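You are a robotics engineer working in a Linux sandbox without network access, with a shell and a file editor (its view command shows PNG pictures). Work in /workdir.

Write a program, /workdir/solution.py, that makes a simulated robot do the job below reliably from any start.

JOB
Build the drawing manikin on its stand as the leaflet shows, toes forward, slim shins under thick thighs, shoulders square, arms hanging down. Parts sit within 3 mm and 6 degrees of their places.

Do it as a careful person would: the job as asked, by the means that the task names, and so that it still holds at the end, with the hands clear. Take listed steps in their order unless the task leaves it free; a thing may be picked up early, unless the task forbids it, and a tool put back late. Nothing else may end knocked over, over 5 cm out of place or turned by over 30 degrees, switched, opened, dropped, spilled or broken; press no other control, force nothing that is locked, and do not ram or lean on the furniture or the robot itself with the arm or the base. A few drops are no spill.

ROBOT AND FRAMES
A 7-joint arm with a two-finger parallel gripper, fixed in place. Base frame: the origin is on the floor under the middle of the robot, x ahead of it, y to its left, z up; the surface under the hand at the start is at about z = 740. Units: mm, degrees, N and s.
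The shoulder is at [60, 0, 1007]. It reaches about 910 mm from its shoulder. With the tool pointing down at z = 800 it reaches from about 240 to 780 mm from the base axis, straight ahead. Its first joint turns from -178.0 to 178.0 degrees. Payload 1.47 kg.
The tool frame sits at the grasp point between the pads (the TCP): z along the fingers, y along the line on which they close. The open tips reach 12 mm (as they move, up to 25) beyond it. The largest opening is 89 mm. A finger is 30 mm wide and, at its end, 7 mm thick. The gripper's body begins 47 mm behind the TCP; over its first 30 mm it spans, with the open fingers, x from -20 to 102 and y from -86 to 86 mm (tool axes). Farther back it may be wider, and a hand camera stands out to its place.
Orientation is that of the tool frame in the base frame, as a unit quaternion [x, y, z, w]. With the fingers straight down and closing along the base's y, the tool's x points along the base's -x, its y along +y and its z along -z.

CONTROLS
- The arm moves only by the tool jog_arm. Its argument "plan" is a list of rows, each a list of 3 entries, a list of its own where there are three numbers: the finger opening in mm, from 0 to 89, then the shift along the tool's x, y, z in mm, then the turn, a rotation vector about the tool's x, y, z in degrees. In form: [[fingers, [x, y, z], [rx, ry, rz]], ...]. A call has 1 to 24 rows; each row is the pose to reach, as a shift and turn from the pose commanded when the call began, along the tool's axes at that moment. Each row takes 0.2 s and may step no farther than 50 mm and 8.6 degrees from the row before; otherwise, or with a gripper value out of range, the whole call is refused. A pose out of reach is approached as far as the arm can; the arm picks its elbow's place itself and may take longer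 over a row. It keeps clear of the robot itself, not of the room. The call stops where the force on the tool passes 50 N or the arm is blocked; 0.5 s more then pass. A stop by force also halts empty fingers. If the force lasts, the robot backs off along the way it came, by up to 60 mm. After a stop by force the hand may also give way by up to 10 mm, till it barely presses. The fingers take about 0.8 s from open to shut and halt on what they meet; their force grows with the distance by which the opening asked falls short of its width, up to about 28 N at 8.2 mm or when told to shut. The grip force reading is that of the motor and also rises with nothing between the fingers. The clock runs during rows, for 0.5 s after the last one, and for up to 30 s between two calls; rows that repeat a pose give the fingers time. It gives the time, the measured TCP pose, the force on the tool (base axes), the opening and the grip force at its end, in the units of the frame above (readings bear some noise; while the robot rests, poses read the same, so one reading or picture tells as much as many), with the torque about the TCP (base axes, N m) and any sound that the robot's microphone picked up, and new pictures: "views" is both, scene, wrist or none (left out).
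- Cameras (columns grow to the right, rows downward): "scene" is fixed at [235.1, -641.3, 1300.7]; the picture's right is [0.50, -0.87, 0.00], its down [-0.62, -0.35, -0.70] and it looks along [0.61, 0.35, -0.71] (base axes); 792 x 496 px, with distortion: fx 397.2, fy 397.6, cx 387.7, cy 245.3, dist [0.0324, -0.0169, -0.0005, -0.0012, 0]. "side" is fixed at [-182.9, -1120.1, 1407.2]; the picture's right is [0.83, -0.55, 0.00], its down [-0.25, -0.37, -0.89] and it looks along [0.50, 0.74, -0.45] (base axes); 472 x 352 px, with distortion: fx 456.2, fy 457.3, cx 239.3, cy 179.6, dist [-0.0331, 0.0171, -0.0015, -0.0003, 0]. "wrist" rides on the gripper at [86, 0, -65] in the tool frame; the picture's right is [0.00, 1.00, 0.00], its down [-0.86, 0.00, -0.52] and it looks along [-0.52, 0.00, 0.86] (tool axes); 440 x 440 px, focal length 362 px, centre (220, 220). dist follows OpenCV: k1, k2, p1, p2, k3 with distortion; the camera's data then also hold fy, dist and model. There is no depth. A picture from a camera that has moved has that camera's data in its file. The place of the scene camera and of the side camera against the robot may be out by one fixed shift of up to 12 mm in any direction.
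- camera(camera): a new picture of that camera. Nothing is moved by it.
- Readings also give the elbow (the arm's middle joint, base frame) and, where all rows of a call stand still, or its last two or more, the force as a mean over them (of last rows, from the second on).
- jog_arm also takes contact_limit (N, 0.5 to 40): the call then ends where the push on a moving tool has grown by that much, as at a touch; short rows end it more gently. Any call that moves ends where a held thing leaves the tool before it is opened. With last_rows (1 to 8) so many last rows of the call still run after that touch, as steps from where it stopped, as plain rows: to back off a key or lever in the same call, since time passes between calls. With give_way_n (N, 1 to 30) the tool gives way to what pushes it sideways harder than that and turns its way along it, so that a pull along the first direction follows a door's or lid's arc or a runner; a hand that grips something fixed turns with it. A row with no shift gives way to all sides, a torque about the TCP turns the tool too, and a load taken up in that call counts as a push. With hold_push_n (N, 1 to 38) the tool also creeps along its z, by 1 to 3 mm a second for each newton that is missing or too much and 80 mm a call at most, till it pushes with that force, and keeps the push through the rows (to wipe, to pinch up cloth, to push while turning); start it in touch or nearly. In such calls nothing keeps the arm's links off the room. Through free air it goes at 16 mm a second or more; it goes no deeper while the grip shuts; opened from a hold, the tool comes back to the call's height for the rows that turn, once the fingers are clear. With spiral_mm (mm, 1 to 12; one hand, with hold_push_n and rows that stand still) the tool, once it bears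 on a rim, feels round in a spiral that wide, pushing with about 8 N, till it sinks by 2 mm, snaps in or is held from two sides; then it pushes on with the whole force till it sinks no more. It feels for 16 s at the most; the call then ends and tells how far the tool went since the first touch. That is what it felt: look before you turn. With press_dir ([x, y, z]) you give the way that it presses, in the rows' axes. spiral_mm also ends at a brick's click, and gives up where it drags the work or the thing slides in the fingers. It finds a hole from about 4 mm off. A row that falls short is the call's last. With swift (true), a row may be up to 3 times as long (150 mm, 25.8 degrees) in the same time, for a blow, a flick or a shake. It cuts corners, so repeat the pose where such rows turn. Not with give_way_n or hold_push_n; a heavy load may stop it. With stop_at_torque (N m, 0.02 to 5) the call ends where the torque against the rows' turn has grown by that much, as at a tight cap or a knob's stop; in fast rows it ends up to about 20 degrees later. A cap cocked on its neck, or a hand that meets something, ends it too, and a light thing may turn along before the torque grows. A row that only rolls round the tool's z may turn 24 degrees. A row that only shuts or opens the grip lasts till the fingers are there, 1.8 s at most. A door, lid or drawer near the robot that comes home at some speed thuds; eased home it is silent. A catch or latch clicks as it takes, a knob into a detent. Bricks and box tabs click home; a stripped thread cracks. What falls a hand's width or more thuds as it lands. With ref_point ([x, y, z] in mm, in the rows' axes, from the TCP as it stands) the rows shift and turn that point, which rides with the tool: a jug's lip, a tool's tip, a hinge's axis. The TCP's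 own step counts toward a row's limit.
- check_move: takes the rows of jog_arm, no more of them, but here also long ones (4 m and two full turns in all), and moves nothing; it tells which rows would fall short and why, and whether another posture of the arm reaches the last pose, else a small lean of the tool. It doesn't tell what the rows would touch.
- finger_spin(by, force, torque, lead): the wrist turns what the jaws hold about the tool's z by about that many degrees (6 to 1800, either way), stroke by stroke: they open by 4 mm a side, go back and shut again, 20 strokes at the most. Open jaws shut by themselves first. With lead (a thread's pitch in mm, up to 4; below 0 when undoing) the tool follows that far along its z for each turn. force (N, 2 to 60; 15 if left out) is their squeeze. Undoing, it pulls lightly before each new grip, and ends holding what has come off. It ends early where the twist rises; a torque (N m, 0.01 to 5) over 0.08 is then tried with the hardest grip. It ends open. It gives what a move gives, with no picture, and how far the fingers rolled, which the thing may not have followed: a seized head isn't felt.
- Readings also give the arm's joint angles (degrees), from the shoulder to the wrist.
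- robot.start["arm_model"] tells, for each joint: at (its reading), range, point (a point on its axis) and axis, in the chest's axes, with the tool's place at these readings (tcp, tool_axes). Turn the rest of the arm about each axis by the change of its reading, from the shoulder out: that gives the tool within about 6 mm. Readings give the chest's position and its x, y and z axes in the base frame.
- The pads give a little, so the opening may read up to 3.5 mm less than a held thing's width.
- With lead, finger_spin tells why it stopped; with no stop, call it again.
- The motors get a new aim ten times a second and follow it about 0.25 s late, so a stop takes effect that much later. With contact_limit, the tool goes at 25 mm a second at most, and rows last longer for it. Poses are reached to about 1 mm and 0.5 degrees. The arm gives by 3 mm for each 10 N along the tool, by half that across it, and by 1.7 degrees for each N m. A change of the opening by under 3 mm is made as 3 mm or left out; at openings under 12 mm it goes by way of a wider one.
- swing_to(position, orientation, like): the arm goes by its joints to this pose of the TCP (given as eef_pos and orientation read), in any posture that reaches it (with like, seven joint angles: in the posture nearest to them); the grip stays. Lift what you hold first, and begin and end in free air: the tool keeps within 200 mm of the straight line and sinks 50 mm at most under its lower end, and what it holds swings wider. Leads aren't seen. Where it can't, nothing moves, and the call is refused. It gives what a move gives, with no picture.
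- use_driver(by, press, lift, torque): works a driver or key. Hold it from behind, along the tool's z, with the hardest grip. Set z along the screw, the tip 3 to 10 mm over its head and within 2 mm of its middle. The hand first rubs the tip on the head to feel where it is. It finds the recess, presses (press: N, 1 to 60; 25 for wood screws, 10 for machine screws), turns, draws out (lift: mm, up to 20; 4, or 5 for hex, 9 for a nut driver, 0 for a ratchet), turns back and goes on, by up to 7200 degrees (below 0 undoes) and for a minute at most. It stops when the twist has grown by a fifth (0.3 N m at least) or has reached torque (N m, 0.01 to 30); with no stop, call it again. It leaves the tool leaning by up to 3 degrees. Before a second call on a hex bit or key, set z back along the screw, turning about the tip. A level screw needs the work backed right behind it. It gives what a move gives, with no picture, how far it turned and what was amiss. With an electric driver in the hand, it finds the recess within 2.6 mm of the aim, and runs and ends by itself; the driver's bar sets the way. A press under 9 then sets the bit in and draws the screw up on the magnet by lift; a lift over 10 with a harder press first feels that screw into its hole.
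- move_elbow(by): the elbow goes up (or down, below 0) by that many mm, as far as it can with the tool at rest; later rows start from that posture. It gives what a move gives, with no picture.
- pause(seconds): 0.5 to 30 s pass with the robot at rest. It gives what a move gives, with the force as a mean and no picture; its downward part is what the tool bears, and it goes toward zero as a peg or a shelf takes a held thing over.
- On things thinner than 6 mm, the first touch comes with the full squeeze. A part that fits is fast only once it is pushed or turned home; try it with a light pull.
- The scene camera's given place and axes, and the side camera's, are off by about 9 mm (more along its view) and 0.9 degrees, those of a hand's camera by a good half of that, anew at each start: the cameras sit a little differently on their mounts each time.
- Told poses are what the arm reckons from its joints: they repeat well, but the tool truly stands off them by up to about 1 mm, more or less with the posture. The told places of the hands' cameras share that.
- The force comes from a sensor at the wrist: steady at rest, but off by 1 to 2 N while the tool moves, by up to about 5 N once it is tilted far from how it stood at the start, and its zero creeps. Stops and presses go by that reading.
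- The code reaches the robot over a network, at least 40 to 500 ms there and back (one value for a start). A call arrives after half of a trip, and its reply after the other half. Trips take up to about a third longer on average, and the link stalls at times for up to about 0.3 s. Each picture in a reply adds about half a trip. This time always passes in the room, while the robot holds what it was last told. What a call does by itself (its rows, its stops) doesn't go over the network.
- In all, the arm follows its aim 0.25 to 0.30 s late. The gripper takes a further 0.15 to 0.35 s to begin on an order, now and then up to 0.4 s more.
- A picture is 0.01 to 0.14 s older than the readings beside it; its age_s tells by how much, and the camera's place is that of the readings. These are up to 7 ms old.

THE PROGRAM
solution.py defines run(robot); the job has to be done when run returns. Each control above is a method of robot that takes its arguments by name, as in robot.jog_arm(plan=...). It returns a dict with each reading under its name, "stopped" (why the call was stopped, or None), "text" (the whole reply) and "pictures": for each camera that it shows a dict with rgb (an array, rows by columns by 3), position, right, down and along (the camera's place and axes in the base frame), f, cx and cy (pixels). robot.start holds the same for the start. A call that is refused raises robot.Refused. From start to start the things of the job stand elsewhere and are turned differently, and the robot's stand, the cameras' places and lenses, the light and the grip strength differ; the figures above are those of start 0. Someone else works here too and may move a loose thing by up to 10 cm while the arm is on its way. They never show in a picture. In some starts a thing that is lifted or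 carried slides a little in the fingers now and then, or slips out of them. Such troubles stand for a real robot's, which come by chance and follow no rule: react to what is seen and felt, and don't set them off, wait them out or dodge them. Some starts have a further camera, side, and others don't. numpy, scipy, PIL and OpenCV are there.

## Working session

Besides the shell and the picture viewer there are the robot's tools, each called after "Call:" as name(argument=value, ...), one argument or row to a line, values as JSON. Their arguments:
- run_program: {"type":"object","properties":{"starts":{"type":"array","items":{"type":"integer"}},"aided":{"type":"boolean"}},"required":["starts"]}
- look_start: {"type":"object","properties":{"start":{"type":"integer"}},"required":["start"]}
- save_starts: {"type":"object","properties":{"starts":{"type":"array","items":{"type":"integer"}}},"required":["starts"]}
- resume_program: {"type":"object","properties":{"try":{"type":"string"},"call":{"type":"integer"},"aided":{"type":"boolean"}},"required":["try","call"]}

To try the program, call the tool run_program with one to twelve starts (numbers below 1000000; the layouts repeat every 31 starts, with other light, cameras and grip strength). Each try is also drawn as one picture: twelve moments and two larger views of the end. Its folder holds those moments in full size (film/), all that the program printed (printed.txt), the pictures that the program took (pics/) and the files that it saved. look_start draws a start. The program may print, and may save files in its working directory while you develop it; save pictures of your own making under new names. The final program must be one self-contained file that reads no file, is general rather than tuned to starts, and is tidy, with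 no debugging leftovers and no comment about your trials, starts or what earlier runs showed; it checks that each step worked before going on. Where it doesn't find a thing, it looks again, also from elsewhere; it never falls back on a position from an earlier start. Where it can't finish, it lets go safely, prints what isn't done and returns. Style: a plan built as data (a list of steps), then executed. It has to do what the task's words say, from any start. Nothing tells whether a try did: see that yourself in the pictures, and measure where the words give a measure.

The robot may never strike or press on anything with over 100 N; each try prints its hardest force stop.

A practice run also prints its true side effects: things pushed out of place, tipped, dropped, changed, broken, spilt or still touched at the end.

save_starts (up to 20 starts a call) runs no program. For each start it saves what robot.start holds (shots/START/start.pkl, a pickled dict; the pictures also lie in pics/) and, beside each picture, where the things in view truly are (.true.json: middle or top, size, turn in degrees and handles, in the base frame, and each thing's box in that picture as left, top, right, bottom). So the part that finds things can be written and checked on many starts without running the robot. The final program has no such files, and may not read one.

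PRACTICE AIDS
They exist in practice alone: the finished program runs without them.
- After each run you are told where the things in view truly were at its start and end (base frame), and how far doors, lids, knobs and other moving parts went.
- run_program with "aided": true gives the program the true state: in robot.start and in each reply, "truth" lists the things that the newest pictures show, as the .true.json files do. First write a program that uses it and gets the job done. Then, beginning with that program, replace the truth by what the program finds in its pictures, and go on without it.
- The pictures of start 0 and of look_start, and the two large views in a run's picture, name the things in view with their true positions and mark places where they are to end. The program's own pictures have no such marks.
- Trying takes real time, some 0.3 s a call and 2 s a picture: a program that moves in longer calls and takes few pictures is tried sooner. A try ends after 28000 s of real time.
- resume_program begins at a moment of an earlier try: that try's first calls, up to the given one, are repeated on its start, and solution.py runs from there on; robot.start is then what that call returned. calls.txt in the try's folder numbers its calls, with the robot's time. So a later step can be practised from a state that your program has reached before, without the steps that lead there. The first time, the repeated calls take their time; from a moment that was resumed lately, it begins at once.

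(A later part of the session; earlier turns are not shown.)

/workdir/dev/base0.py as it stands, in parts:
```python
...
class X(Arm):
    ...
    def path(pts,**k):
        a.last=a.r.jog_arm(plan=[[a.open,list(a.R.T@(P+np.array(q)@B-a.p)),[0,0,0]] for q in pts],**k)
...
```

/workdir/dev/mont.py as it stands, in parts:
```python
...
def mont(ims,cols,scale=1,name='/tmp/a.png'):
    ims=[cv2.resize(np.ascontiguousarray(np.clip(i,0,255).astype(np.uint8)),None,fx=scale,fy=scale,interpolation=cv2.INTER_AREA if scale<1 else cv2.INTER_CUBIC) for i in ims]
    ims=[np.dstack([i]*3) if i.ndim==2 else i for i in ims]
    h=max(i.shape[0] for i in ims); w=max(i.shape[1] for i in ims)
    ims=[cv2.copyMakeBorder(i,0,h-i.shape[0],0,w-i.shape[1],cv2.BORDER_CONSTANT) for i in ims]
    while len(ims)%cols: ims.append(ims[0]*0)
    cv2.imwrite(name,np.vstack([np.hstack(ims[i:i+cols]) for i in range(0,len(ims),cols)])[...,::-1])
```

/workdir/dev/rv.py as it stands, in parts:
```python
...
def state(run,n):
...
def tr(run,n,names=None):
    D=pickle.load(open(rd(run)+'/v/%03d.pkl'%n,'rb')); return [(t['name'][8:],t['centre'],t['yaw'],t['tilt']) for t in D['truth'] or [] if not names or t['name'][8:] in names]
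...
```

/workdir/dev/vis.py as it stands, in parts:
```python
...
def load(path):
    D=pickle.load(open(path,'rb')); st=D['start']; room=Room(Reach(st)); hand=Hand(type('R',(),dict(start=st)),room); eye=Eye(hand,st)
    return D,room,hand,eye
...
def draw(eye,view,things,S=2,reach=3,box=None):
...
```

```bash
cd /workdir/dev/src; cat 4_grasps.py 5_scout.py
```

```text
# ----------------------------------------------------------------------------- grasps

# A way to hold a shape: the tool's poses in the part's frame, one for each closing direction.
# The open tool stands askew by roll; the part rights itself as the fingers close.
Way = namedtuple("Way", "cost grip opening holds roll")
# Where the tool takes or leaves a part: its pose there, and the postures from which it
# gets there along a straight line, empty and laden.
Station = namedtuple("Station", "cost pose empty laden")
Grasp = namedtuple("Grasp", "cost thing way hold pick place goal")
NO_GRASP = Grasp(np.inf, *[None] * 6)

STAND_OFF = 42.0        # how far from its pin or hole a part is held for aiming


def room_to_leave(shape):
    return 4.5 if shape.name == "arm" else 8.0


@cache
def ways_to_hold(shape):
    ways = []
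    for grip in shape.grips:
        frames = shift(grip.point) @ turn(np.outer(np.subtract(grip.directions, 90), Z)) @ DOWN
        for pitch, aside, bite in product(grip.pitches, grip.asides, (1, 0.7, 0.35)):
            back = shift(aside, 0, bite * grip.bite - finger_tip(grip.width))
            holds = frames @ turn(Y * pitch) @ back
            own = folded(carry(inv(holds[0]), shape.cloud))
            if box_distance(own, gripper_boxes(grip.width + 10)) > 2:
                cost = grip.cost + abs(aside) + 25 * (1 - bite) + 6 * (pitch < 0)
                ways += [Way(cost + 6 * abs(roll), grip, grip.width + 10, holds, about(inv(back), turn(X * roll)))
                         for roll in ([0] if shape.round or abs(pitch) > 30 else [0, 9, -9, 18, -18])]
                ways.append(Way(cost + 45, grip, grip.width + 4.5, holds, np.eye(4)))
    return ways


class Planner:
    """Chooses how to hold a part so that the arm can both take it and bring it to its goal."""

    def __init__(self, room):
        self.room, self.reach = room, room.reach

    def hover(self, poses, opening):
        """Where the empty hand stands before it goes straight to the poses."""
        back = poses @ shift(-55 * Z)
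        up = Z - axis(poses, 1) * axis(poses, 1)[:, 2:]
        lift = np.maximum(CLEAR - self.room.floor_space(back, opening), 15)
        return shift(up * lift[:, None]) @ back

    def stations(self, poses, width, opening, obstacles, line):
        """The stations at the poses, which the laden hand leaves or enters along line.

        Coming from the side, the inner finger may just brush the waist.
        """
        room, reach, line = self.room, self.reach, np.broadcast_to(line, (len(poses), 3))
        brush = 3 if norm(line[0, :2]) > 20 else 0
        stations = [Station(np.inf, pose, None, None) for pose in poses]
        gaps = np.minimum(room.gripper_space(poses, opening, obstacles) + brush,
                          5 * room.floor_space(poses, width) - 8)
        numbers = np.flatnonzero(gaps > 1)
        joints = reach.solve(poses[numbers])
        numbers, joints = (rows[np.isfinite(joints[:, 0])] for rows in (numbers, joints))
        if not len(numbers):
            return stations
        poses, gaps = poses[numbers], np.minimum(gaps[numbers], room.arm_space(joints, obstacles) - 5)
        costs, ends = reach.strain(joints), []
        for end, fingers in ((self.hover(poses, opening), opening), (shift(line[numbers]) @ poses, width)):
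            posture = joints
            for share in (0.25, 0.55, 1):
                posture = reach.follow(shift(share * (origin(end) - origin(poses))) @ poses, posture)
                gaps = np.minimum(gaps, room.space(posture, fingers, obstacles) + brush)
            ends.append(posture)
        for number, cost, gap, empty, laden in zip(numbers, costs, gaps, *ends):
            if gap > 1:
                stations[number] = Station(cost + 90 / gap, stations[number].pose, empty, laden)
        return stations

    def best(self, thing, goals, line, costs=0):
        """The cheapest grasp that brings the thing along line to one of the goals.

        The fingers had best point down; where the line is level, they must end up level.
        """
        shape, obstacles, options = thing.shape, self.room.obstacles(but=[thing]), []
        for way in ways_to_hold(shape):
            poses = thing.pose @ way.holds @ way.roll
            picks = way.cost + angle(axis(poses, 2), -Z) ** 2 / 100
            picks[self.room.floor_space(poses, way.grip.width) < 1.8] = np.inf
            slants = angle(axis(goals @ way.holds[:, None], 2), -Z)
            places = costs + (slants ** 2 / 100 if line[2] > 20
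                              else np.where(np.abs(slants - 90) < 7, 0, np.inf))
            options.append(((picks + places.min(1)).min(), way, poses, picks, places))
        best = NO_GRASP
        for least, way, poses, pick_costs, place_costs in sorted(options, key=lambda o: o[0]):
            if least + 12 >= best.cost:
                break
            width = way.grip.width
            picks = self.stations(poses, width, way.opening, obstacles, CLEAR * Z)
            pick_costs = pick_costs + [pick.cost for pick in picks]
            for i in np.argsort(pick_costs)[:1 if shape.round else None]:
                totals = pick_costs[i] + place_costs[i]
                worth = np.flatnonzero(totals < min(best.cost, totals.min() + 80))
                if len(worth):
                    places = self.stations(goals[worth] @ way.holds[i], width,
                                           width + room_to_leave(shape), obstacles, line)
                    cost, j, place = min(zip(totals[worth] + [p.cost for p in places], worth, places))
                    if cost < best.cost:
                        best = Grasp(cost, thing, way, way.holds[i], picks[i], place, goals[j])
        return best

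    def arm_costs(self, figures, step):
        """The costs of bringing an arm to the figures, held from its back or from its front."""
        way = min(ways_to_hold(SHAPES["arm"]), key=lambda way: way.cost + abs(way.holds[0, 2, 2]))
        spine = carry(figures[0], np.outer(range(0, 360, 10), Z))
        obstacles, goals = np.vstack([self.room.fixed, spine]), figures @ placed(step)
        line = axis(goals, 0) * (step.depth + STAND_OFF)
        return np.minimum([[station.cost for station in self.stations(
            goals @ hold, way.grip.width, way.grip.width, obstacles, line)] for hold in way.holds], 100)

    def stand_turn(self, stand):
        """By how much to turn the stand so that the hand can bring both arms from the side."""
        turns = np.arange(-100, 101, 5)
        figures = stand.pose @ turn(np.outer(turns, Z))
        left, right = (self.arm_costs(figures, step) for step in PLAN if step.action == "hang")
        costs = gaussian_filter1d(left + right[::-1], 1.2)
        costs = costs.min(0) + 0.1 * costs.max(0) + np.abs(turns) / 10 + 5 * (turns != 0)
        return turns[2:-2][costs[2:-2].argmin()]

    def twist(self, stand, degrees):
        """A grasp of the stand's pins with which the wrist can turn it that far."""
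        obstacles = self.room.obstacles(but=[stand])
        poses = stand.pose @ turn(np.outer(np.linspace(0, degrees, 6), Z))
        for way in sorted(ways_to_hold(stand.shape), key=lambda way: way.cost + 99 * way.holds[0, 2, 2]):
            for hold in way.holds:
                stations = self.stations(poses @ hold, way.grip.width, way.opening, obstacles, 30 * Z)
                if (max(station.cost for station in stations) < np.inf
                        and np.abs(np.diff([station.laden for station in stations], axis=0)).max() < 45):
                    return Grasp(0, stand, way, hold, stations[0], stations[-1], poses[-1])
        raise Trouble("the stand can't be turned")

    def parking(self, thing, up):
        """Poses on free spots of the board for a part that lay with up on top, and their costs."""
        room, shape = self.room, thing.shape
        spots = plane(room.board, BOARD_SIZE / 2 - 50, 25).reshape(-1, 3)
        gaps = KDTree(room.obstacles(but=[thing])[:, :2]).query(spots[:, :2])[0]
        needed = 50 + norm(shape.points - shape.centre, axis=1).max()
        spot_costs = 2 * np.maximum(needed - gaps, 0) + np.abs(norm(spots[:, :2], axis=1) - 520) / 10
        rests = [(shape.rests[0], 0), (up, 70)] + [(rest, 40) for rest in shape.rests[1:]]
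        goals, costs = [], []
        for _ in range(2):
            spot = spots[spot_costs.argmin()]
            for (rest, cost), yaw, drop in product(rests, range(0, 360, 45), (0, 10)):
                goals.append(shape.resting(rest, yaw, *spot[:2], spot[2] + drop))
                costs.append(spot_costs.min() + cost + 3 * drop)
            spot_costs[norm(spots - spot, axis=1) < 120] = np.inf
        return np.array(goals), np.array(costs)

    def park(self, thing):
        goals, costs = self.parking(thing, thing.up())
        return self.best(thing, goals, CLEAR * Z, costs)

    def next_grasp(self, figure, step, later, patience):
        """The grasp that mounts the step's part or, failing that, one that makes it easier.

        later lists the steps that are still to come; patience is the highest cost of a
        grasp that is taken without more ado. Also tells which of the two it is.
        """
        loose = [thing for thing in self.room.things if thing.home is None]
        things = [thing for thing in loose if thing.shape.name == step.part]
        if not things:
            raise Trouble(f"no {step.part} is to be seen")
        goals = figure @ placed(step) @ turn(np.outer(SHAPES[step.part].turns, Z))
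        line = Z * max(step.depth + STAND_OFF, CLEAR - step.place[2])
        if step.action == "hang":
            line = axis(goals[0], 0) * (step.depth + STAND_OFF)
            sides = [step] + [other for other in later if other.action == "hang"]
            costs = [self.arm_costs(figure[None], side)[:, 0] for side in sides]
            things = min(permutations(things), key=lambda arms: sum(
                cost[int(arm.up()[1] > 0)] for cost, arm in zip(costs, arms)))[:1]
        direct = min((self.best(thing, goals, line) for thing in things), key=lambda g: g.cost)
        if direct.cost < patience:
            return direct, True
        parked = min(map(self.park, things), key=lambda g: g.cost)
        if direct.cost < parked.cost + 60:
            return direct, True
        neighbours = [other for other in loose if 0 < norm(other.centre() - things[0].centre()) < 130]
        if parked is NO_GRASP:
            parked = min(map(self.park, neighbours), key=lambda g: g.cost, default=NO_GRASP)
        if parked is NO_GRASP:
            raise Trouble(f"the {step.part} is out of the hand's reach")
        return parked, False


# ---------------------------------------------------------------------------- looking

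# Ways to vary a look that the arm can't take: bearing, slant and the factor on the distance.
LOOKS = np.array(sorted(product((0, 20, -20, 40, -40, 65, -65, 90, -90, 135, -135, 180),
                                (0, -15, 15, -30, 30), (1, 0.85, 1.2, 1.45, 1.8)),
                        key=lambda look: abs(look[0]) / 25 + abs(look[1]) / 12 + 6 * abs(np.log(look[2]))))
# Ways in which a part may have slid and pivoted between the fingers.
SLIDES = np.array(list(product((0, 6, -6), [0], (0, 4, 8), [0], (0, 9, -9, 20, -20, 35, -35), [0])))


class Scout:
    """Points the camera and keeps the room's list of things true to what it shows.

    parts holds the mounted parts by the names of their steps; the stand's pose is the
    figure's frame.
    """

    def __init__(self, robot, hand):
        self.robot, self.hand, self.room = robot, hand, hand.room
        self.eye, self.parts, self.surveys = Eye(hand, robot.start), {}, 0

    def snap(self):
        self.hand.rest()
        reply = self.robot.camera(camera="wrist")
        log_view(self, reply)  #D
        return self.eye.view(reply["pictures"]["wrist"])

    def looks(self, point, bearings, distance, slant=31):
        """Views of the point along about these bearings, slanted from the vertical."""
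        room, views = self.room, []
        obstacles = thinned(room.obstacles(), 8)
        for bearing in bearings:
            poses = (shift(point) @ turn(np.outer(bearing + LOOKS[:, 0] + 90, Z))
                     @ turn(np.outer(180 - slant - LOOKS[:, 1], X))
                     @ shift(np.outer(-distance * LOOKS[:, 2], Z)) @ inv(self.eye.mount()))
            poses = poses[room.floor_space(poses, self.hand.width) > CLEAR]
            for some in np.split(poses, (12, 60)):
                joints = room.reach.solve(some)
                free = joints[room.space(joints, self.hand.width, obstacles) > 30]
                if len(free):
                    self.hand.travel(free[0])
                    views.append(self.snap())
                    break
        return views

    def sweep(self, places):
        """Views of these places on and around the board, along it in both directions."""
        board, views = self.room.board, []
        if carry(inv(board), origin(self.hand.pose))[0] > 0:
            places = places[::-1]
        for row, bearing in ((places, 0), (places[::-1], 180)):
            for u, v in row:
                views += self.looks(carry(board, u * X + v * Y), [heading(axis(board, 0)) + bearing], 400)
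        return views

    # The figure

    def figure(self):
        return list(self.parts.values())

    def figure_views(self):
        height = max(carry(thing.home, thing.shape.points)[:, 2].max() for thing in self.figure())
        point = self.room.stand.point(Z * height / 2)
        return self.looks(point, heading(point) + np.array([-120, -40, 40, 120]),
                          max(230, 60 + 0.85 * height), 27 + height / 12)

    def fit_figure(self, views, stand_too=False, leans=None):
        """Fits the mounted parts, starting from their places; each may sit loosely on the last."""
        stand, things = self.room.stand, self.figure()
        for thing in things[1:]:
            thing.pose = stand.pose @ thing.home
        if leans is not None:
            self.eye.search(views, things[1:], stand.pose, leans)
        guesses = [Guess(things, stand.pose, STANDING)] if stand_too else []
        for number, thing in list(enumerate(things))[1:]:
            guesses.append(Guess([thing], thing.pose, (0.4, 0.4, 0.5, 1.5, 1.5, 4)))
            if thing.shape is not things[number - 1].shape and thing.shape.name != "arm":
                frame = stand.pose @ shift(0, 0, origin(thing.home)[2])
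                guesses.append(Guess(things[number:], frame, (0.5, 0.5, 0.2, 0.7, 0.7, 0.7)))
        self.eye.fit(views, guesses, WIDE)

    def misfit(self, thing):
        """How far, in mm and degrees, a mounted part is from its place."""
        error = inv(self.room.stand.pose @ thing.home) @ thing.pose
        turned = angle(axis(error, 2), Z) if thing.shape.round else norm(turn_vector(error))
        return norm(carry(error, thing.shape.centre) - thing.shape.centre), turned

    def fit_load(self, view):
        """Fits the part in the fingers, where it may have slid or pivoted, and masks it."""
        hand, thing = self.hand, self.hand.load[0]
        frame = hand.pose @ shift(0, 0, finger_tip(hand.width) - 8)

        def match_from(slide, pivot=4):
            thing.pose = about(frame, motion(slide)) @ hand.pose @ hand.gripped
            self.eye.fit([view], [Guess([thing], frame, (2, 0.5, 0.4, 1, pivot, 2))], WIDE, shake=0.01)
            return thing.match + 0.1 * thing.marks - 0.01 * norm(slide[:3]) - 0.002 * norm(slide[3:])

        if match_from(np.zeros(6), 0.6) < 0.7:
            match_from(max(SLIDES, key=match_from))
        note("load", thing.shape.name, vec(inv(frame) @ thing.pose @ inv(hand.pose @ hand.gripped) @ frame), thing.match, thing.marks, thing.seen)  #D
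        hand.load = (thing, inv(hand.pose) @ thing.pose)
        view.blocked |= grown(view.silhouette(thing), 4)
        return view

    # Taking stock

    def find_board(self):
        """Finds the board roughly in the first pictures, or in more from farther round."""
        pictures = [self.robot.start["pictures"][camera] for camera in ("scene", "wrist")]
        for swing in (50, -100, 0):
            board = self.eye.find_board([View(picture) for picture in pictures],
                                        shift(450, 0, TABLE_Z + BOARD_THICKNESS),
                                        np.array([900, 900]), 10, range(0, 180, 2))
            if board is not None:
                return board
            self.hand.swing(self.hand.joints + swing * np.eye(7)[0])
            pictures += [self.robot.camera(camera=camera)["pictures"][camera] for camera in ("scene", "wrist")]
        raise Trouble("the board is not to be seen")

    def find_stand(self, views):
        """Finds the stand with what it bears; returns closer views of it."""
        room, eye = self.room, self.eye
        patches = eye.footprints(views, WALNUT)
        if not patches or len(patches[0]) < 400:
            raise Trouble("the stand is not to be seen")
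        place = shift(*patches[0].mean(0)[:2], origin(room.board)[2])
        if room.stand is None:
            room.stand = self.parts["stand"] = Thing(SHAPES["stand"], place)
            room.stand.home = np.eye(4)
        stand, things = room.stand, self.figure()
        room.things = list(things)
        moved = shift(origin(place - stand.pose)) if norm(origin(place - stand.pose)) > 12 else np.eye(4)
        for thing in things:
            thing.pose = moved @ thing.pose
        close = self.figure_views()
        guess = Guess(things, stand.pose, STANDING)
        eye.fit(views + close, [guess], WIDE, calibrate=not self.surveys)
        eye.search(close, things, stand.pose, turn(np.outer(range(0, 180 if len(things) == 1 else 360, 3), Z)))
        eye.fit(views + close, [guess._replace(frame=stand.pose)], FINE, calibrate=not self.surveys)
        if stand.match < 0.5:
            raise Trouble("the stand is not to be made out")
        return close

    def find_mounted(self, views):
        """Lists as mounted the parts that the views show in their places."""
        stand, known = self.room.stand, self.parts
        self.parts = {"stand": stand}
        for step in PLAN:
            if step.part and all(name in self.parts for name in step.on):
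                thing = known.get(step.name) or Thing(SHAPES[step.part], None)
                thing.home = placed(step) if thing.home is None else thing.home
                thing.pose = stand.pose @ thing.home
                note("filled", step.name, self.eye.filled(views, thing))  #D
                if self.eye.filled(views, thing) > (0.7 if step.name in known else 0.9):
                    self.parts[step.name] = thing
        self.room.things = self.figure()
        self.fit_figure(views, stand_too=True)

    def missing(self):
        return (Counter(SHAPES[step.part] for step in PLAN if step.part)
                - Counter(thing.shape for thing in self.room.things))

    def find_loose(self, views, closer, margin):
        """Adds the loose parts that are still missing; closer takes more views of each patch."""
        room, eye, found = self.room, self.eye, []
        patches = eye.footprints(views, WOOD, room.things, margin)
        for patch in [patch for patch in patches if norm(patch.mean(0)[:2]) < 900][:16]:
            if not self.missing():
                break
            points = [patch.mean(0)]
            if closer:
                views += self.looks(points[0], heading(points[0]) + np.array([-70, 0, 70]), 240)
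                along = (patch - points[0]) @ np.linalg.svd(patch - points[0], full_matrices=False)[2][0]
                points += [patch[along > 0].mean(0), patch[along <= 0].mean(0)]
            thing = max((eye.identify(views, point, list(self.missing())) for point in points), key=eye.credit)
            note("patch", len(patch), thing.shape.name, thing.centre(), thing.up(), eye.credit(thing), thing.match)  #D
            found.append(thing)
            if closer and eye.credit(thing) > 0.55:
                room.things.append(thing)
        for thing in sorted(found, key=eye.credit, reverse=True):
            if not closer and eye.credit(thing) > 0.72 and thing.shape in self.missing():
                room.things.append(thing)

    def take_stock(self):
        """Finds the board, the figure as far as it stands, and the loose parts."""
        room, eye = self.room, self.eye
        if room.board is None:
            room.set_board(self.find_board())
        views = self.sweep([(u + 40 * (self.surveys % 3), 0) for u in range(-400, 321, 180)])
        eye.learn_colours(views)
        close = self.find_stand(views)
        views += close
        for view in views:
            eye.adjust(view)
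        if not self.surveys:
            room.set_board(eye.find_board(views, room.board, np.array([600, 300]), 2.5, np.arange(-5, 5.1, 0.5)))
            eye.learn_colours(views)
        self.find_mounted(close)
        self.find_loose(views, False, 150)
        if self.missing():
            self.find_loose(views, True, 150)
        if self.missing():
            views += self.sweep([(-620, 0), (-400, 260), (-300, -260), (0, -260), (300, -260), (400, 260), (620, 0)])
            self.find_loose(views, True, 330)
        loose = [thing for thing in room.things if thing.home is None]
        if not self.surveys:
            guesses = [Guess(self.figure(), room.stand.pose, STANDING)]
            eye.fit(views, guesses + [eye.freedom(thing) for thing in loose], calibrate=True)
        for thing in loose:
            if thing.shape.round and thing.up()[2] < 0.995:
                thing.pose = thing.pose @ turn(Z * (heading(thing.up()) + 90))
        room.studs = eye.find_studs(views)
        self.surveys += 1
        note("stock", vec(eye.error), origin(room.board), vec(room.stand.pose), [s.name for s in self.missing()], list(self.parts))  #D
```

```bash
cd /workdir/dev/src; cat 6_builder.py; cd ..; cat devtail.py tail2.py build.py resume.py rv.py vis.py rep.py
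```

```text
# --------------------------------------------------------------------------- building

# Where to feel for a pin, around the place at which it was seen; x is the camera's bearing.
PECKS = np.vstack([np.zeros((2, 3))] + [carry(turn(np.outer(turns, Z)), X * radius) for radius, turns in (
    (1.5, (0, 180, 60, 240, 120, 300)), (2.9, (0, 180, 36, 216, 144, 324, 72, 252, 108, 288)))])


class Builder:
    """The plan's actions. way_out leads from where the hand works into free air."""

    def __init__(self, robot):
        self.room = Room(Reach(robot.start))
        self.hand, self.planner = Hand(robot, self.room), Planner(self.room)
        self.scout = Scout(robot, self.hand)
        self.done, self.way_out, self.lay_with = set(), 0 * Z, Z

    def steps_left(self):
        return [step for step in PLAN if step.name not in (self.scout.parts if step.part else self.done)]

    # Handling

    def take(self, grasp, lift=CLEAR):
        """Looks at the part once more, grips it and lifts it."""
        hand, eye, thing, way = self.hand, self.scout.eye, grasp.thing, grasp.way
        hand.grip(way.opening)
        hand.travel(grasp.pick.empty)
        view, before = self.scout.snap(), thing.centre()
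        eye.fit([view], [eye.freedom(thing)])
        note("take", thing.shape.name, grasp.cost, way.cost, vec(grasp.hold), thing.centre() - before, thing.match, thing.seen)  #D
        if thing.match < 0.55 or norm(thing.centre() - before) > 6:
            raise Trouble(f"the {thing.shape.name} is not where it was")
        if eye.stray_wood(view, thing.centre(), 90):
            raise Trouble(f"something new lies by the {thing.shape.name}")
        pose = thing.pose @ grasp.hold @ way.roll
        pose = shift(Z * max(2 - self.room.floor_space(pose[None], way.grip.width)[0], 0)) @ pose
        self.way_out, self.lay_with = origin(hand.pose - pose), thing.up()
        hand.move(shift(unit(self.way_out) * 80) @ pose)
        hand.move(pose, step=6, touch=5)
        self.close_on(grasp, way.roll)
        self.way_out = Z * CLEAR
        hand.move(shift(Z * lift) @ hand.aim, step=15)
        self.way_out = Z * (CLEAR - lift)

    def close_on(self, grasp, roll):
        """Closes the fingers, which centre the part between them and right it by roll."""
        hand, thing, way = self.hand, grasp.thing, grasp.way
        hand.grip(0)
        note("width", hand.width, origin(hand.pose - hand.aim))  #D
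        if not -4 < hand.width - way.grip.width < 2.5:
            hand.grip(way.opening)
            raise Trouble(f"the fingers missed the {thing.shape.name}")
        held = roll @ inv(hand.pose) @ thing.pose
        hand.gripped = shift(-Y * carry(held, way.grip.point)[1]) @ held
        hand.load = (thing, hand.gripped)

    def leave(self):
        """Opens the fingers and draws back."""
        hand, thing = self.hand, self.hand.load[0]
        hand.load = None
        hand.grip(min(hand.width + room_to_leave(thing.shape), 89))
        hover = self.planner.hover(hand.aim[None], hand.opening)[0]
        self.way_out = origin(hover - hand.aim)
        hand.move(hand.aim @ shift(-15 * Z), step=2.5)
        hand.glide(hover, step=15)
        self.way_out = 0 * Z

    def set_down(self, goal):
        """Lowers the part in the fingers to the goal, or until it touches, and lets go."""
        hand = self.hand
        pose = goal @ inv(hand.load[1])
        self.way_out = Z * CLEAR
        hand.glide(shift(Z * min(20, origin(hand.aim - pose)[2])) @ pose, step=20, touch=6)
        hand.glide(shift(-3 * Z) @ pose, step=1.5, touch=3)
        self.leave()

    def fetch(self, step):
        """Brings the step's part before its place, if need be by way of a better spot."""
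        later = self.steps_left()[1:]
        for patience in (130, 250, np.inf, np.inf):
            grasp, direct = self.planner.next_grasp(self.room.stand.pose, step, later, patience)
            self.take(grasp)
            self.hand.travel(grasp.place.laden)
            if direct:
                return grasp
            self.scout.fit_load(self.scout.snap())
            self.set_down(grasp.goal)
            self.scout.eye.fit([self.scout.snap()], [self.scout.eye.freedom(grasp.thing)], WIDE)
        raise Trouble(f"there is no good grip on the {step.part}")

    def sight(self, grasp, step, offsets):
        """Measures the part in the fingers and the figure from beside the place, and returns."""
        hand, room, scout, views = self.hand, self.room, self.scout, []
        pose = room.reach.forward(grasp.place.laden[None])[0]
        joints = room.reach.follow(pose @ shift(offsets), grasp.place.laden)
        free = joints[room.space(joints, hand.width, room.obstacles(but=[grasp.thing]), hand.load) > 12]
        for posture in [*free[:2], grasp.place.laden]:
            hand.travel(posture)
            views.append(scout.fit_load(scout.snap()))
        scout.fit_figure(views, stand_too=step.on == ["stand"])
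        note("sight", len(views), [(name, vec(inv(room.stand.pose @ scout.parts[name].home) @ scout.parts[name].pose), scout.parts[name].match, scout.parts[name].seen) for name in step.on])  #D
        if grasp.thing.match < 0.4 or norm(turn_vector(hand.load[1] @ grasp.hold)) > 25:
            raise Trouble(f"the {step.part} sits badly in the fingers")
        if any(scout.parts[name].match < 0.4 for name in step.on):
            raise Trouble("the figure is not as it was left")

    def finish(self, step, grasp):
        """Lets go of a mounted part and checks that it stays."""
        scout, thing = self.scout, grasp.thing
        thing.home = inv(self.room.stand.pose) @ grasp.goal
        scout.parts[step.name] = thing
        self.leave()
        scout.fit_figure([scout.snap()])
        note("after", step.name, vec(inv(self.room.stand.pose @ thing.home) @ thing.pose), scout.misfit(thing), thing.match, thing.seen)  #D
        if thing.match < 0.4:
            raise Trouble(f"the {step.name} did not stay in its place")

    def recover(self):
        """Backs out, puts down what is still in the fingers, and has the room looked over."""
        hand, room = self.hand, self.room
        self.done.clear()
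        if hand.load:
            thing, held = hand.load
            hand.load = None
            hand.grip(0)
            if hand.width > 2.5:
                hand.load = (thing, held)
            else:
                room.things.remove(thing)
        hand.glide(shift(self.way_out) @ hand.aim, step=5)
        self.way_out = 0 * Z
        if hand.load:
            self.scout.fit_load(self.scout.snap())
            goals, costs = self.planner.parking(thing, self.lay_with)
            poses = goals @ inv(hand.load[1])
            places = self.planner.stations(poses, hand.width, hand.width + 8, room.obstacles(but=[thing]), Z * CLEAR)
            costs += [place.cost for place in places] + angle(axis(poses, 2), -Z) ** 2 / 100
            if costs.min() == np.inf:
                raise Trouble(f"there is no place to put the {thing.shape.name} down")
            hand.travel(places[costs.argmin()].laden)
            self.set_down(goals[costs.argmin()])

    # The plan's actions

    def take_stock(self, step):
        self.scout.take_stock()

    def set_stand(self, step):
        """Turns the stand, if need be, to where the hand can reach both shoulders."""
        stand = self.room.stand
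        if len(self.scout.parts) > 1:
            return
        degrees = self.planner.stand_turn(stand)
        note("turn", degrees)  #D
        if degrees:
            grasp = self.planner.twist(stand, degrees)
            self.take(grasp, lift=3)
            self.hand.move(about(stand.pose, turn(Z * degrees)) @ self.hand.aim)
            self.set_down(shift(-3 * Z) @ level(stand.pose))
            stand.pose = shift(0, 0, origin(grasp.goal - stand.pose)[2]) @ level(stand.pose)
            self.scout.fit_figure(self.scout.figure_views(), stand_too=True)
            note("stand", vec(inv(grasp.goal) @ stand.pose), stand.match, stand.marks)  #D
            if stand.match < 0.5 or norm(turn_vector(inv(grasp.goal) @ stand.pose)) > 8:
                raise Trouble("the stand did not turn with the hand")
        if axis(stand.pose, 1) @ origin(stand.pose) < 0:
            stand.pose = stand.pose @ turn(Z * 180)

    def stack(self, step):
        """Lowers a part over the pin, or the two pins, below it."""
        hand = self.hand
        grasp = self.fetch(step)
        home = inv(self.room.stand.pose) @ grasp.goal
        for pecks in (PECKS[:8], PECKS, PECKS):
            self.sight(grasp, step, np.outer((55, -55, 35, -35), Y))
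            grasp = grasp._replace(goal=self.room.stand.pose @ home)
            self.way_out = Z * (step.depth + STAND_OFF)
            if self.feel_for_pin(self.over_pins(step, grasp.goal), pecks) and self.seat(step, grasp):
                return self.finish(step, grasp)
            hand.move(shift(Z * origin(grasp.place.pose + shift(self.way_out) - hand.aim)[2]) @ hand.aim, step=6)
            self.way_out = 0 * Z
        raise Trouble(f"the {step.name} does not go on its pin")

    def over_pins(self, step, goal):
        """The pose in which the part's holes meet the tips of the pins as they were seen."""
        owners = [self.scout.parts[name] for name in step.on]
        tips = np.array([min(map(owner.point, owner.shape.tips), key=lambda tip: norm(tip - origin(goal)))
                         for owner in owners])
        twist = wrap(heading(tips[0] - tips[-1]) - heading(axis(goal, 0)), 180) if len(tips) > 1 else 0
        note("pins", tips.mean(0) - origin(goal), twist)  #D
        return shift(tips.mean(0) - origin(goal)) @ goal @ turn(Z * twist)

    def feel_for_pin(self, entry, pecks):
        """Dips the part at one spot after the other until it sinks over the pin.

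        The camera can't tell well how far off the part is; the first touch does.
        """
        hand = self.hand
        pose = entry @ inv(hand.load[1])
        ray = origin(entry - pose @ self.scout.eye.mount())
        hand.move(shift(12 * Z) @ pose, step=15)
        for number, offset in enumerate(carry(turn(Z * heading(ray)), pecks)):
            if not hand.glide(shift(offset + 2.5 * Z) @ pose, step=3, touch=3):
                hand.glide(shift(offset - 6.5 * Z) @ pose, step=0.75, touch=3)
            height = origin(hand.pose - pose)[2]
            note("peck", pecks[number][:2], origin(hand.pose - pose) @ turn(Z * heading(ray))[:3, :3])  #D
            if height < -4.5:
                return True
            hand.move(shift(Z * max(2.5 - height, 2.5)) @ hand.aim)
            if number == 0:
                pose = shift(ray / min(ray[2], -norm(ray) / 2) * np.clip(height, -1.5, 6)) @ pose
        return False

    def seat(self, step, grasp):
        """Pushes the part down its pin; tells whether it is on it.

        A part that binds is never pulled back, for it would lift the figure.
        """
        hand, thing, goal = self.hand, grasp.thing, grasp.goal
        for force in (4, 6, 9, 14):
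            beside = origin(thing.pose - goal) * (1, 1, 0)
            self.push(shift(beside / 2) @ goal, (0, 0, -5), 1.2, touch=force)
            note("seat", force, vec(inv(goal) @ thing.pose))  #D
            self.scout.fit_load(self.scout.snap())
            error = inv(goal) @ thing.pose
            note("seated", vec(error))  #D
            if norm(origin(error)[:2]) > 4 or angle(axis(error, 2), Z) > 9:
                return False
            if origin(error)[2] < 2:
                return True
            if force > 4:
                self.regrip(step, grasp)
        self.leave()
        raise Trouble(f"the {step.name} binds on its pin")

    def regrip(self, step, grasp):
        """Lets the part settle on its pin, and takes it anew."""
        hand, eye, thing = self.hand, self.scout.eye, grasp.thing
        hand.load = None
        hand.grip(hand.width + 8)
        self.way_out = origin(self.planner.hover(hand.aim[None], hand.opening)[0] - hand.aim)
        view, thing.pose = self.scout.snap(), grasp.goal
        eye.search([view], [thing], grasp.goal, shift(np.outer(np.arange(0, step.depth, 0.7), Z)))
        eye.fit([view], [Guess([thing], thing.pose, (0.7, 0.7, 2, 0.1, 0.1, 10))], WIDE)
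        note("regrip", vec(inv(grasp.goal) @ thing.pose), thing.match)  #D
        if thing.match < 0.4:
            raise Trouble(f"the {step.name} did not stay on its pin")
        hand.move(thing.pose @ grasp.hold, step=3, touch=4)
        self.close_on(grasp, np.eye(4))

    def hang(self, step):
        """Brings an arm's pin into the shoulder's hole.

        The figure yields to the pin without a force to feel. So the pin leans on the chest
        above the hole and slides down until it is caught; then it is worked in.
        """
        hand = self.hand
        grasp = self.fetch(step)
        goal = grasp.goal
        for sideways in ((0, 1.8, -1.8), (0, 1.5, -1.5, 3, -3, 4.5, -4.5)):
            self.sight(grasp, step, np.array([(25, 0, -20), (0, 0, -35)]))
            chest = self.scout.parts["chest"]
            mouth = min(chest.point(SHOULDER * [(1, 1, 1), (-1, 1, 1)]), key=lambda p: norm(p - origin(goal)))
            entry = shift(mouth - carry(goal, ARM_PIN)) @ goal
            note("mouth", origin(inv(goal) @ entry))  #D
            self.way_out = axis(goal, 0) * (step.depth + STAND_OFF)
            for across in sideways:
                self.push(entry, (8, across, 4), 8)
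                self.push(entry, (-9, across, 4), 2)
                caught = self.push(entry, (-9, across, -3), 0.3, touch=1.5)
                note("sweep", across, caught, origin(inv(entry) @ grasp.thing.pose))  #D
                if caught and self.pin_depth(grasp) > 3:
                    return self.work_in(step, grasp)
                self.push(entry, (8, across, -1), 2.5)
            self.push(entry, (STAND_OFF, 0, 0), 10)
            self.way_out = 0 * Z
        raise Trouble(f"the {step.name} does not find its hole")

    def push(self, frame, offset, step, touch=None):
        """Moves the part in the fingers to the offset from the frame; tells if it was stopped."""
        return self.hand.glide(frame @ shift(offset) @ inv(self.hand.load[1]), step, touch)

    def pin_depth(self, grasp):
        """How deep the pin of the arm in the fingers is in the chest, which may lean away."""
        scout, side = self.scout, axis(inv(self.room.stand.pose) @ grasp.goal, 0)
        view = scout.fit_load(scout.snap())
        scout.fit_figure([view], leans=turn(np.outer(np.arange(-0.6, 4, 0.25), np.cross(side, Z))))
        tip = carry(inv(scout.parts["chest"].pose), grasp.thing.point(ARM_PIN))
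        note("depth", tip, scout.parts["chest"].match, vec(inv(self.room.stand.pose @ scout.parts["chest"].home) @ scout.parts["chest"].pose))  #D
        return SHOULDER[0] - abs(tip[0])

    def work_in(self, step, grasp):
        """Pushes the caught pin home; a little weight on it after each push frees it to slide."""
        level_with_hole = shift(Z * (origin(grasp.thing.pose - grasp.goal)[2] + 1.4)) @ grasp.goal
        for pushes in ((0, 3, 5), (5, 8), (8, 11)):
            for past in pushes:
                self.push(level_with_hole, (-past, 0, 0), 1.5)
                self.push(level_with_hole, (-past, 0, -2), 0.25, touch=1)
            self.push(level_with_hole, (0, 0, -0.5), 1.5)
            if self.pin_depth(grasp) > step.depth - 1:
                return self.finish(step, grasp)
        raise Trouble(f"the {step.name} does not go home")

    def inspect(self, step):
        """Looks at the figure from all round."""
        scout = self.scout
        views = scout.figure_views()
        scout.find_mounted(views)
        for name, thing in scout.parts.items():
            note("final", name, vec(inv(self.room.stand.pose @ thing.home) @ thing.pose), scout.misfit(thing), thing.match)  #D


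def run(robot):
    builder, failures = Builder(robot), Counter()
    begin(builder)  #D
    while steps := builder.steps_left():
        step = steps[0]
        note("STEP", step.name)  #D
        try:
            getattr(builder, step.action)(step)
            builder.done.add(step.name)
        except Trouble as trouble:
            print(f"{step.name}: {trouble}")
            note("TROUBLE", trouble)  #D
            failures[step.name] += 1
            builder.recover()
            if failures[step.name] >= TRIES:
                print("Not done:", ", ".join(left.name for left in builder.steps_left() if left.part))
                return
    print("The manikin is built.")


import pickle, time, os, sys, traceback
np.set_printoptions(precision=2, suppress=True, linewidth=220)
T0, NV, B = time.time(), [0], []
def vec(T): return np.r_[origin(T), turn_vector(T)]
def fmt(x):
    if isinstance(x, (float, np.floating)): return "%.2f" % x
    if isinstance(x, (list, tuple)): return "(" + " ".join(map(fmt, x)) + ")"
    return str(x)
def note(*a):
    with open("notes.txt", "a") as f: print("%4d %3d" % (time.time() - T0, NV[0]), *map(fmt, a), file=f)
def begin(b): B.append(b); pickle.dump(dict(b.hand.robot.start), open("start.pkl", "wb"))
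def log_view(s, reply):
    NV[0] += 1; h, e, r = s.hand, s.eye, s.room
    names = {id(t): n for n, t in s.parts.items()}
    d = dict(gripped=h.gripped, aim=h.aim, opening=h.opening, pic=reply["pictures"]["wrist"], truth=reply.get("truth"), pose=h.pose, joints=h.joints, width=h.width, error=e.error, white=e.white, vividness=e.vividness, board=r.board, studs=r.studs,
             things=[(t.shape.name, t.pose, t.home, names.get(id(t)), bool(h.load and h.load[0] is t)) for t in r.things])
    os.makedirs("v", exist_ok=True); pickle.dump(d, open("v/%03d.pkl" % NV[0], "wb"))
TRIES = 2
import os,sys,re
src=''.join(open('/workdir/dev/src/'+f).read() for f in sorted(os.listdir('/workdir/dev/src')) if f.endswith('.py'))
if 'final' in sys.argv: src=''.join(l for l in src.splitlines(True) if not l.rstrip().endswith('#D'))
else: src='import os; os.environ["OMP_NUM_THREADS"]=os.environ["OPENBLAS_NUM_THREADS"]="1"\n'*0+src+open('/workdir/dev/devtail.py').read()+(open(sys.argv[1]).read() if len(sys.argv)>1 else '')
compile(src,'s','exec'); open('/workdir/solution.py','w').write(src); print(len(src.splitlines()),'lines')
# usage: python resume.py RUN VIEW body.py  -> builds solution.py that restores the state logged at VIEW; prints the call number
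import sys,glob,pickle,base64,zlib,os,subprocess
run,n=sys.argv[1],int(sys.argv[2]); d=glob.glob(f'/workdir/runs/{run.replace("_","_start")}')[0]
st=pickle.load(open(d+'/start.pkl','rb')); D=pickle.load(open(d+'/v/%03d.pkl'%n,'rb'))
import numpy as np
st={k:v for k,v in st.items() if k not in('truth','text')}; st['pictures']={'wrist':dict(st['pictures']['wrist'],rgb=np.zeros((440,440,3),np.uint8))}
D.pop('pic'); D.pop('truth')
blob=base64.b64encode(zlib.compress(pickle.dumps((st,D)))).decode()
tail=f'''
import base64, zlib
def restore(robot):
    st, D = pickle.loads(zlib.decompress(base64.b64decode("{blob}")))
    robot.start = st
    b = Builder(robot); r, h, s = b.room, b.hand, b.scout; e = s.eye; begin(b)
    r.set_board(D['board']); r.studs = D['studs']; e.error, e.white, e.vividness = D['error'], D['white'], D['vividness']; P = {{}}
    h.aim = None; h.rest(); h.opening = D.get('opening', min(h.width, 89))
    if D.get('aim') is not None: h.aim = D['aim']
    for name, pose, home, step, held in D['things']:
        t = Thing(SHAPES[name], pose); t.home = home; r.things.append(t)
        if step: P[step] = t
        if held: h.load = (t, inv(h.pose) @ t.pose); h.gripped = D['gripped']; h.opening = 0
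    s.parts = {{p.name: P[p.name] for p in PLAN if p.name in P}}; r.stand = P.get('stand'); s.surveys = 1; b.done = {{"overview", "stand"}}
    return b
'''+open(sys.argv[3]).read()
open('/tmp/tail.py','w').write(tail); subprocess.run([sys.executable,'/workdir/dev/build.py','/tmp/tail.py'])
cams=[l.split()[0] for l in open(d+'/calls.txt') if l.strip().endswith('camera')]
print('try',os.path.basename(d),'call',cams[n-1])
from vis import *
import vis,glob
def fmt(x):
    if isinstance(x, (float, np.floating)): return "%.2f" % x
    if isinstance(x, (list, tuple)): return "(" + " ".join(map(fmt, x)) + ")"
    return str(x)
vis.note=lambda *a:print(*map(fmt,a)); vis.vec=vec=lambda T:np.r_[origin(T),turn_vector(T)]
def rd(run): return run if '/' in run else glob.glob(f'/workdir/runs/{run.replace("_","_start")}')[0]
def state(run,n):
    d=rd(run); st=pickle.load(open(d+'/start.pkl','rb')); D=pickle.load(open(d+'/v/%03d.pkl'%n,'rb'))
    b=Builder(type('R',(),dict(start=st))); r,h,s=b.room,b.hand,b.scout; e=s.eye
    r.set_board(D['board']); r.studs=D['studs']; e.error,e.white,e.vividness=D['error'],D['white'],D['vividness']; h.pose=h.aim=D['pose']; h.joints=D['joints']; h.width=D['width']; P={}
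    for name,pose,home,step,held in D['things']:
        t=Thing(SHAPES[name],pose); t.home=home; r.things.append(t)
        if step: P[step]=t
        if held: h.load=(t,inv(h.pose)@t.pose); h.gripped=D.get("gripped",h.load[1])
    s.parts={p.name:P[p.name] for p in PLAN if p.name in P}; r.stand=P.get('stand'); b.truth=D['truth']
    return b,e.view(D['pic'])
def getview(b,run,n):
    D=pickle.load(open(rd(run)+'/v/%03d.pkl'%n,'rb')); b.hand.width=D["width"]; b.hand.pose=D["pose"]; return b.scout.eye.view(D['pic'])
def tr(run,n,names=None):
    D=pickle.load(open(rd(run)+'/v/%03d.pkl'%n,'rb')); return [(t['name'][8:],t['centre'],t['yaw'],t['tilt']) for t in D['truth'] or [] if not names or t['name'][8:] in names]
if __name__=='__main__':
    ims=[]
    for n in map(int,sys.argv[2:]):
        b,v=state(sys.argv[1],n); im=np.ascontiguousarray(draw(b.scout.eye,v,b.room.things,S=2 if len(sys.argv)<7 else 1)); cv2.putText(im,str(n),(5,20),0,.7,(255,0,0),2); ims.append(im)
    mont(ims,2 if len(ims)<5 else 4)
import sys,time,pickle,os
src=''.join(open('/workdir/dev/src/'+f).read() for f in sorted(os.listdir('/workdir/dev/src')) if f[0] in '123456')
for a,b in getattr(sys,'PATCH',[]): assert a in src,a; src=src.replace(a,b)
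open(f'/tmp/m{os.getpid()}.py','w').write(src); exec(compile(src,f'/tmp/m{os.getpid()}.py','exec'))
from mont import mont
np.set_printoptions(precision=2,suppress=True,linewidth=200)
def load(path):
    D=pickle.load(open(path,'rb')); st=D['start']; room=Room(Reach(st)); hand=Hand(type('R',(),dict(start=st)),room); eye=Eye(hand,st)
    return D,room,hand,eye
def truths(L):
    T={}
    for l in L:
        for t in l['truth'] or []: T[tuple(t['centre'])]=dict(t,name=t['name'][8:])
    return list(T.values())
def draw(eye,view,things,S=2,reach=3,box=None):
    im=cv2.resize(np.clip(view.rgb,0,255).astype(np.uint8),None,fx=S,fy=S,interpolation=cv2.INTER_CUBIC)
    c,_=cv2.findContours(cv2.resize(np.uint8(view.blocked),None,fx=S,fy=S,interpolation=cv2.INTER_NEAREST),cv2.RETR_LIST,cv2.CHAIN_APPROX_NONE); cv2.drawContours(im,c,-1,(0,120,255),1); P=[]
    for t,o in eye._outlines(view,things,eye._others(view,things)):
        e=eye._edges(view,o,reach); P.append(o.pixels)
        for p,m in zip(o.pixels,e): cv2.circle(im,tuple(np.int32((p+.5)*S)),1 if S>2 else 0,(0,255,255) if abs(m)<1.3 else (255,0,255) if np.isfinite(m) else (255,0,0),-1)
    if box and P:
        c=(np.vstack(P).min(0)+np.vstack(P).max(0))/2*S; im=cv2.getRectSubPix(im,(box,box),tuple(c))
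    return im[::-1,::-1]
def rep(f,*pairs):
    f='/workdir/dev/src/'+[n for n in __import__('os').listdir('/workdir/dev/src') if n.startswith(str(f))][0]
    s=open(f).read()
    for a,b in zip(pairs[::2],pairs[1::2]):
        assert s.count(a)==1,(f,s.count(a),a); s=s.replace(a,b)
    open(f,'w').write(s)
def between(f,a,b,new):
    f='/workdir/dev/src/'+[n for n in __import__('os').listdir('/workdir/dev/src') if n.startswith(str(f))][0]
    s=open(f).read(); assert s.count(a)==1,(s.count(a),a); i=s.index(a); j=s.index(b,i+1) if b else len(s)
    open(f,'w').write(s[:i]+new+s[j:])
```

```bash
cd /workdir/dev; cat > tmp/f1.py <<'E'
import sys; sys.path.insert(0,'/workdir/dev')
from rv import *
ims=[]
for run,n in [('026_5',31),('026_5',32),('026_6',65),('026_6',66),('026_2',39),('026_2',40)]:
    b,v=state(run,n); print(run,n,tr(run,n,['foot']))
    im=np.ascontiguousarray(draw(b.scout.eye,v,[b.hand.load[0]],S=4,box=700)); cv2.putText(im,f'{run} {n}',(5,20),0,.7,(255,0,0),2); ims.append(im)
mont(ims,2)
E
OMP_NUM_THREADS=1 python tmp/f1.py
```

```text
026_5 31 [('foot', [360.0, 435.0, 856.0], -93.0, 0), ('foot', [320.0, 356.0, 757.0], 48.0, 0)]
026_5 32 [('foot', [362.0, 434.0, 777.0], -93.0, 0), ('foot', [320.0, 356.0, 757.0], 48.0, 0)]
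026_6 65 [('foot', [376.0, 414.0, 777.0], -98.0, 0), ('foot', [384.0, 453.0, 857.0], -99.0, 1)]
026_6 66 [('foot', [376.0, 415.0, 777.0], -98.0, 0), ('foot', [382.0, 454.0, 777.0], -98.0, 0)]
026_2 39 [('foot', [594.0, 102.0, 857.0], -25.0, 0), ('foot', [631.0, 85.0, 777.0], -25.0, 0)]
026_2 40 [('foot', [595.0, 103.0, 777.0], -26.0, 0), ('foot', [631.0, 85.0, 777.0], -26.0, 0)]
```

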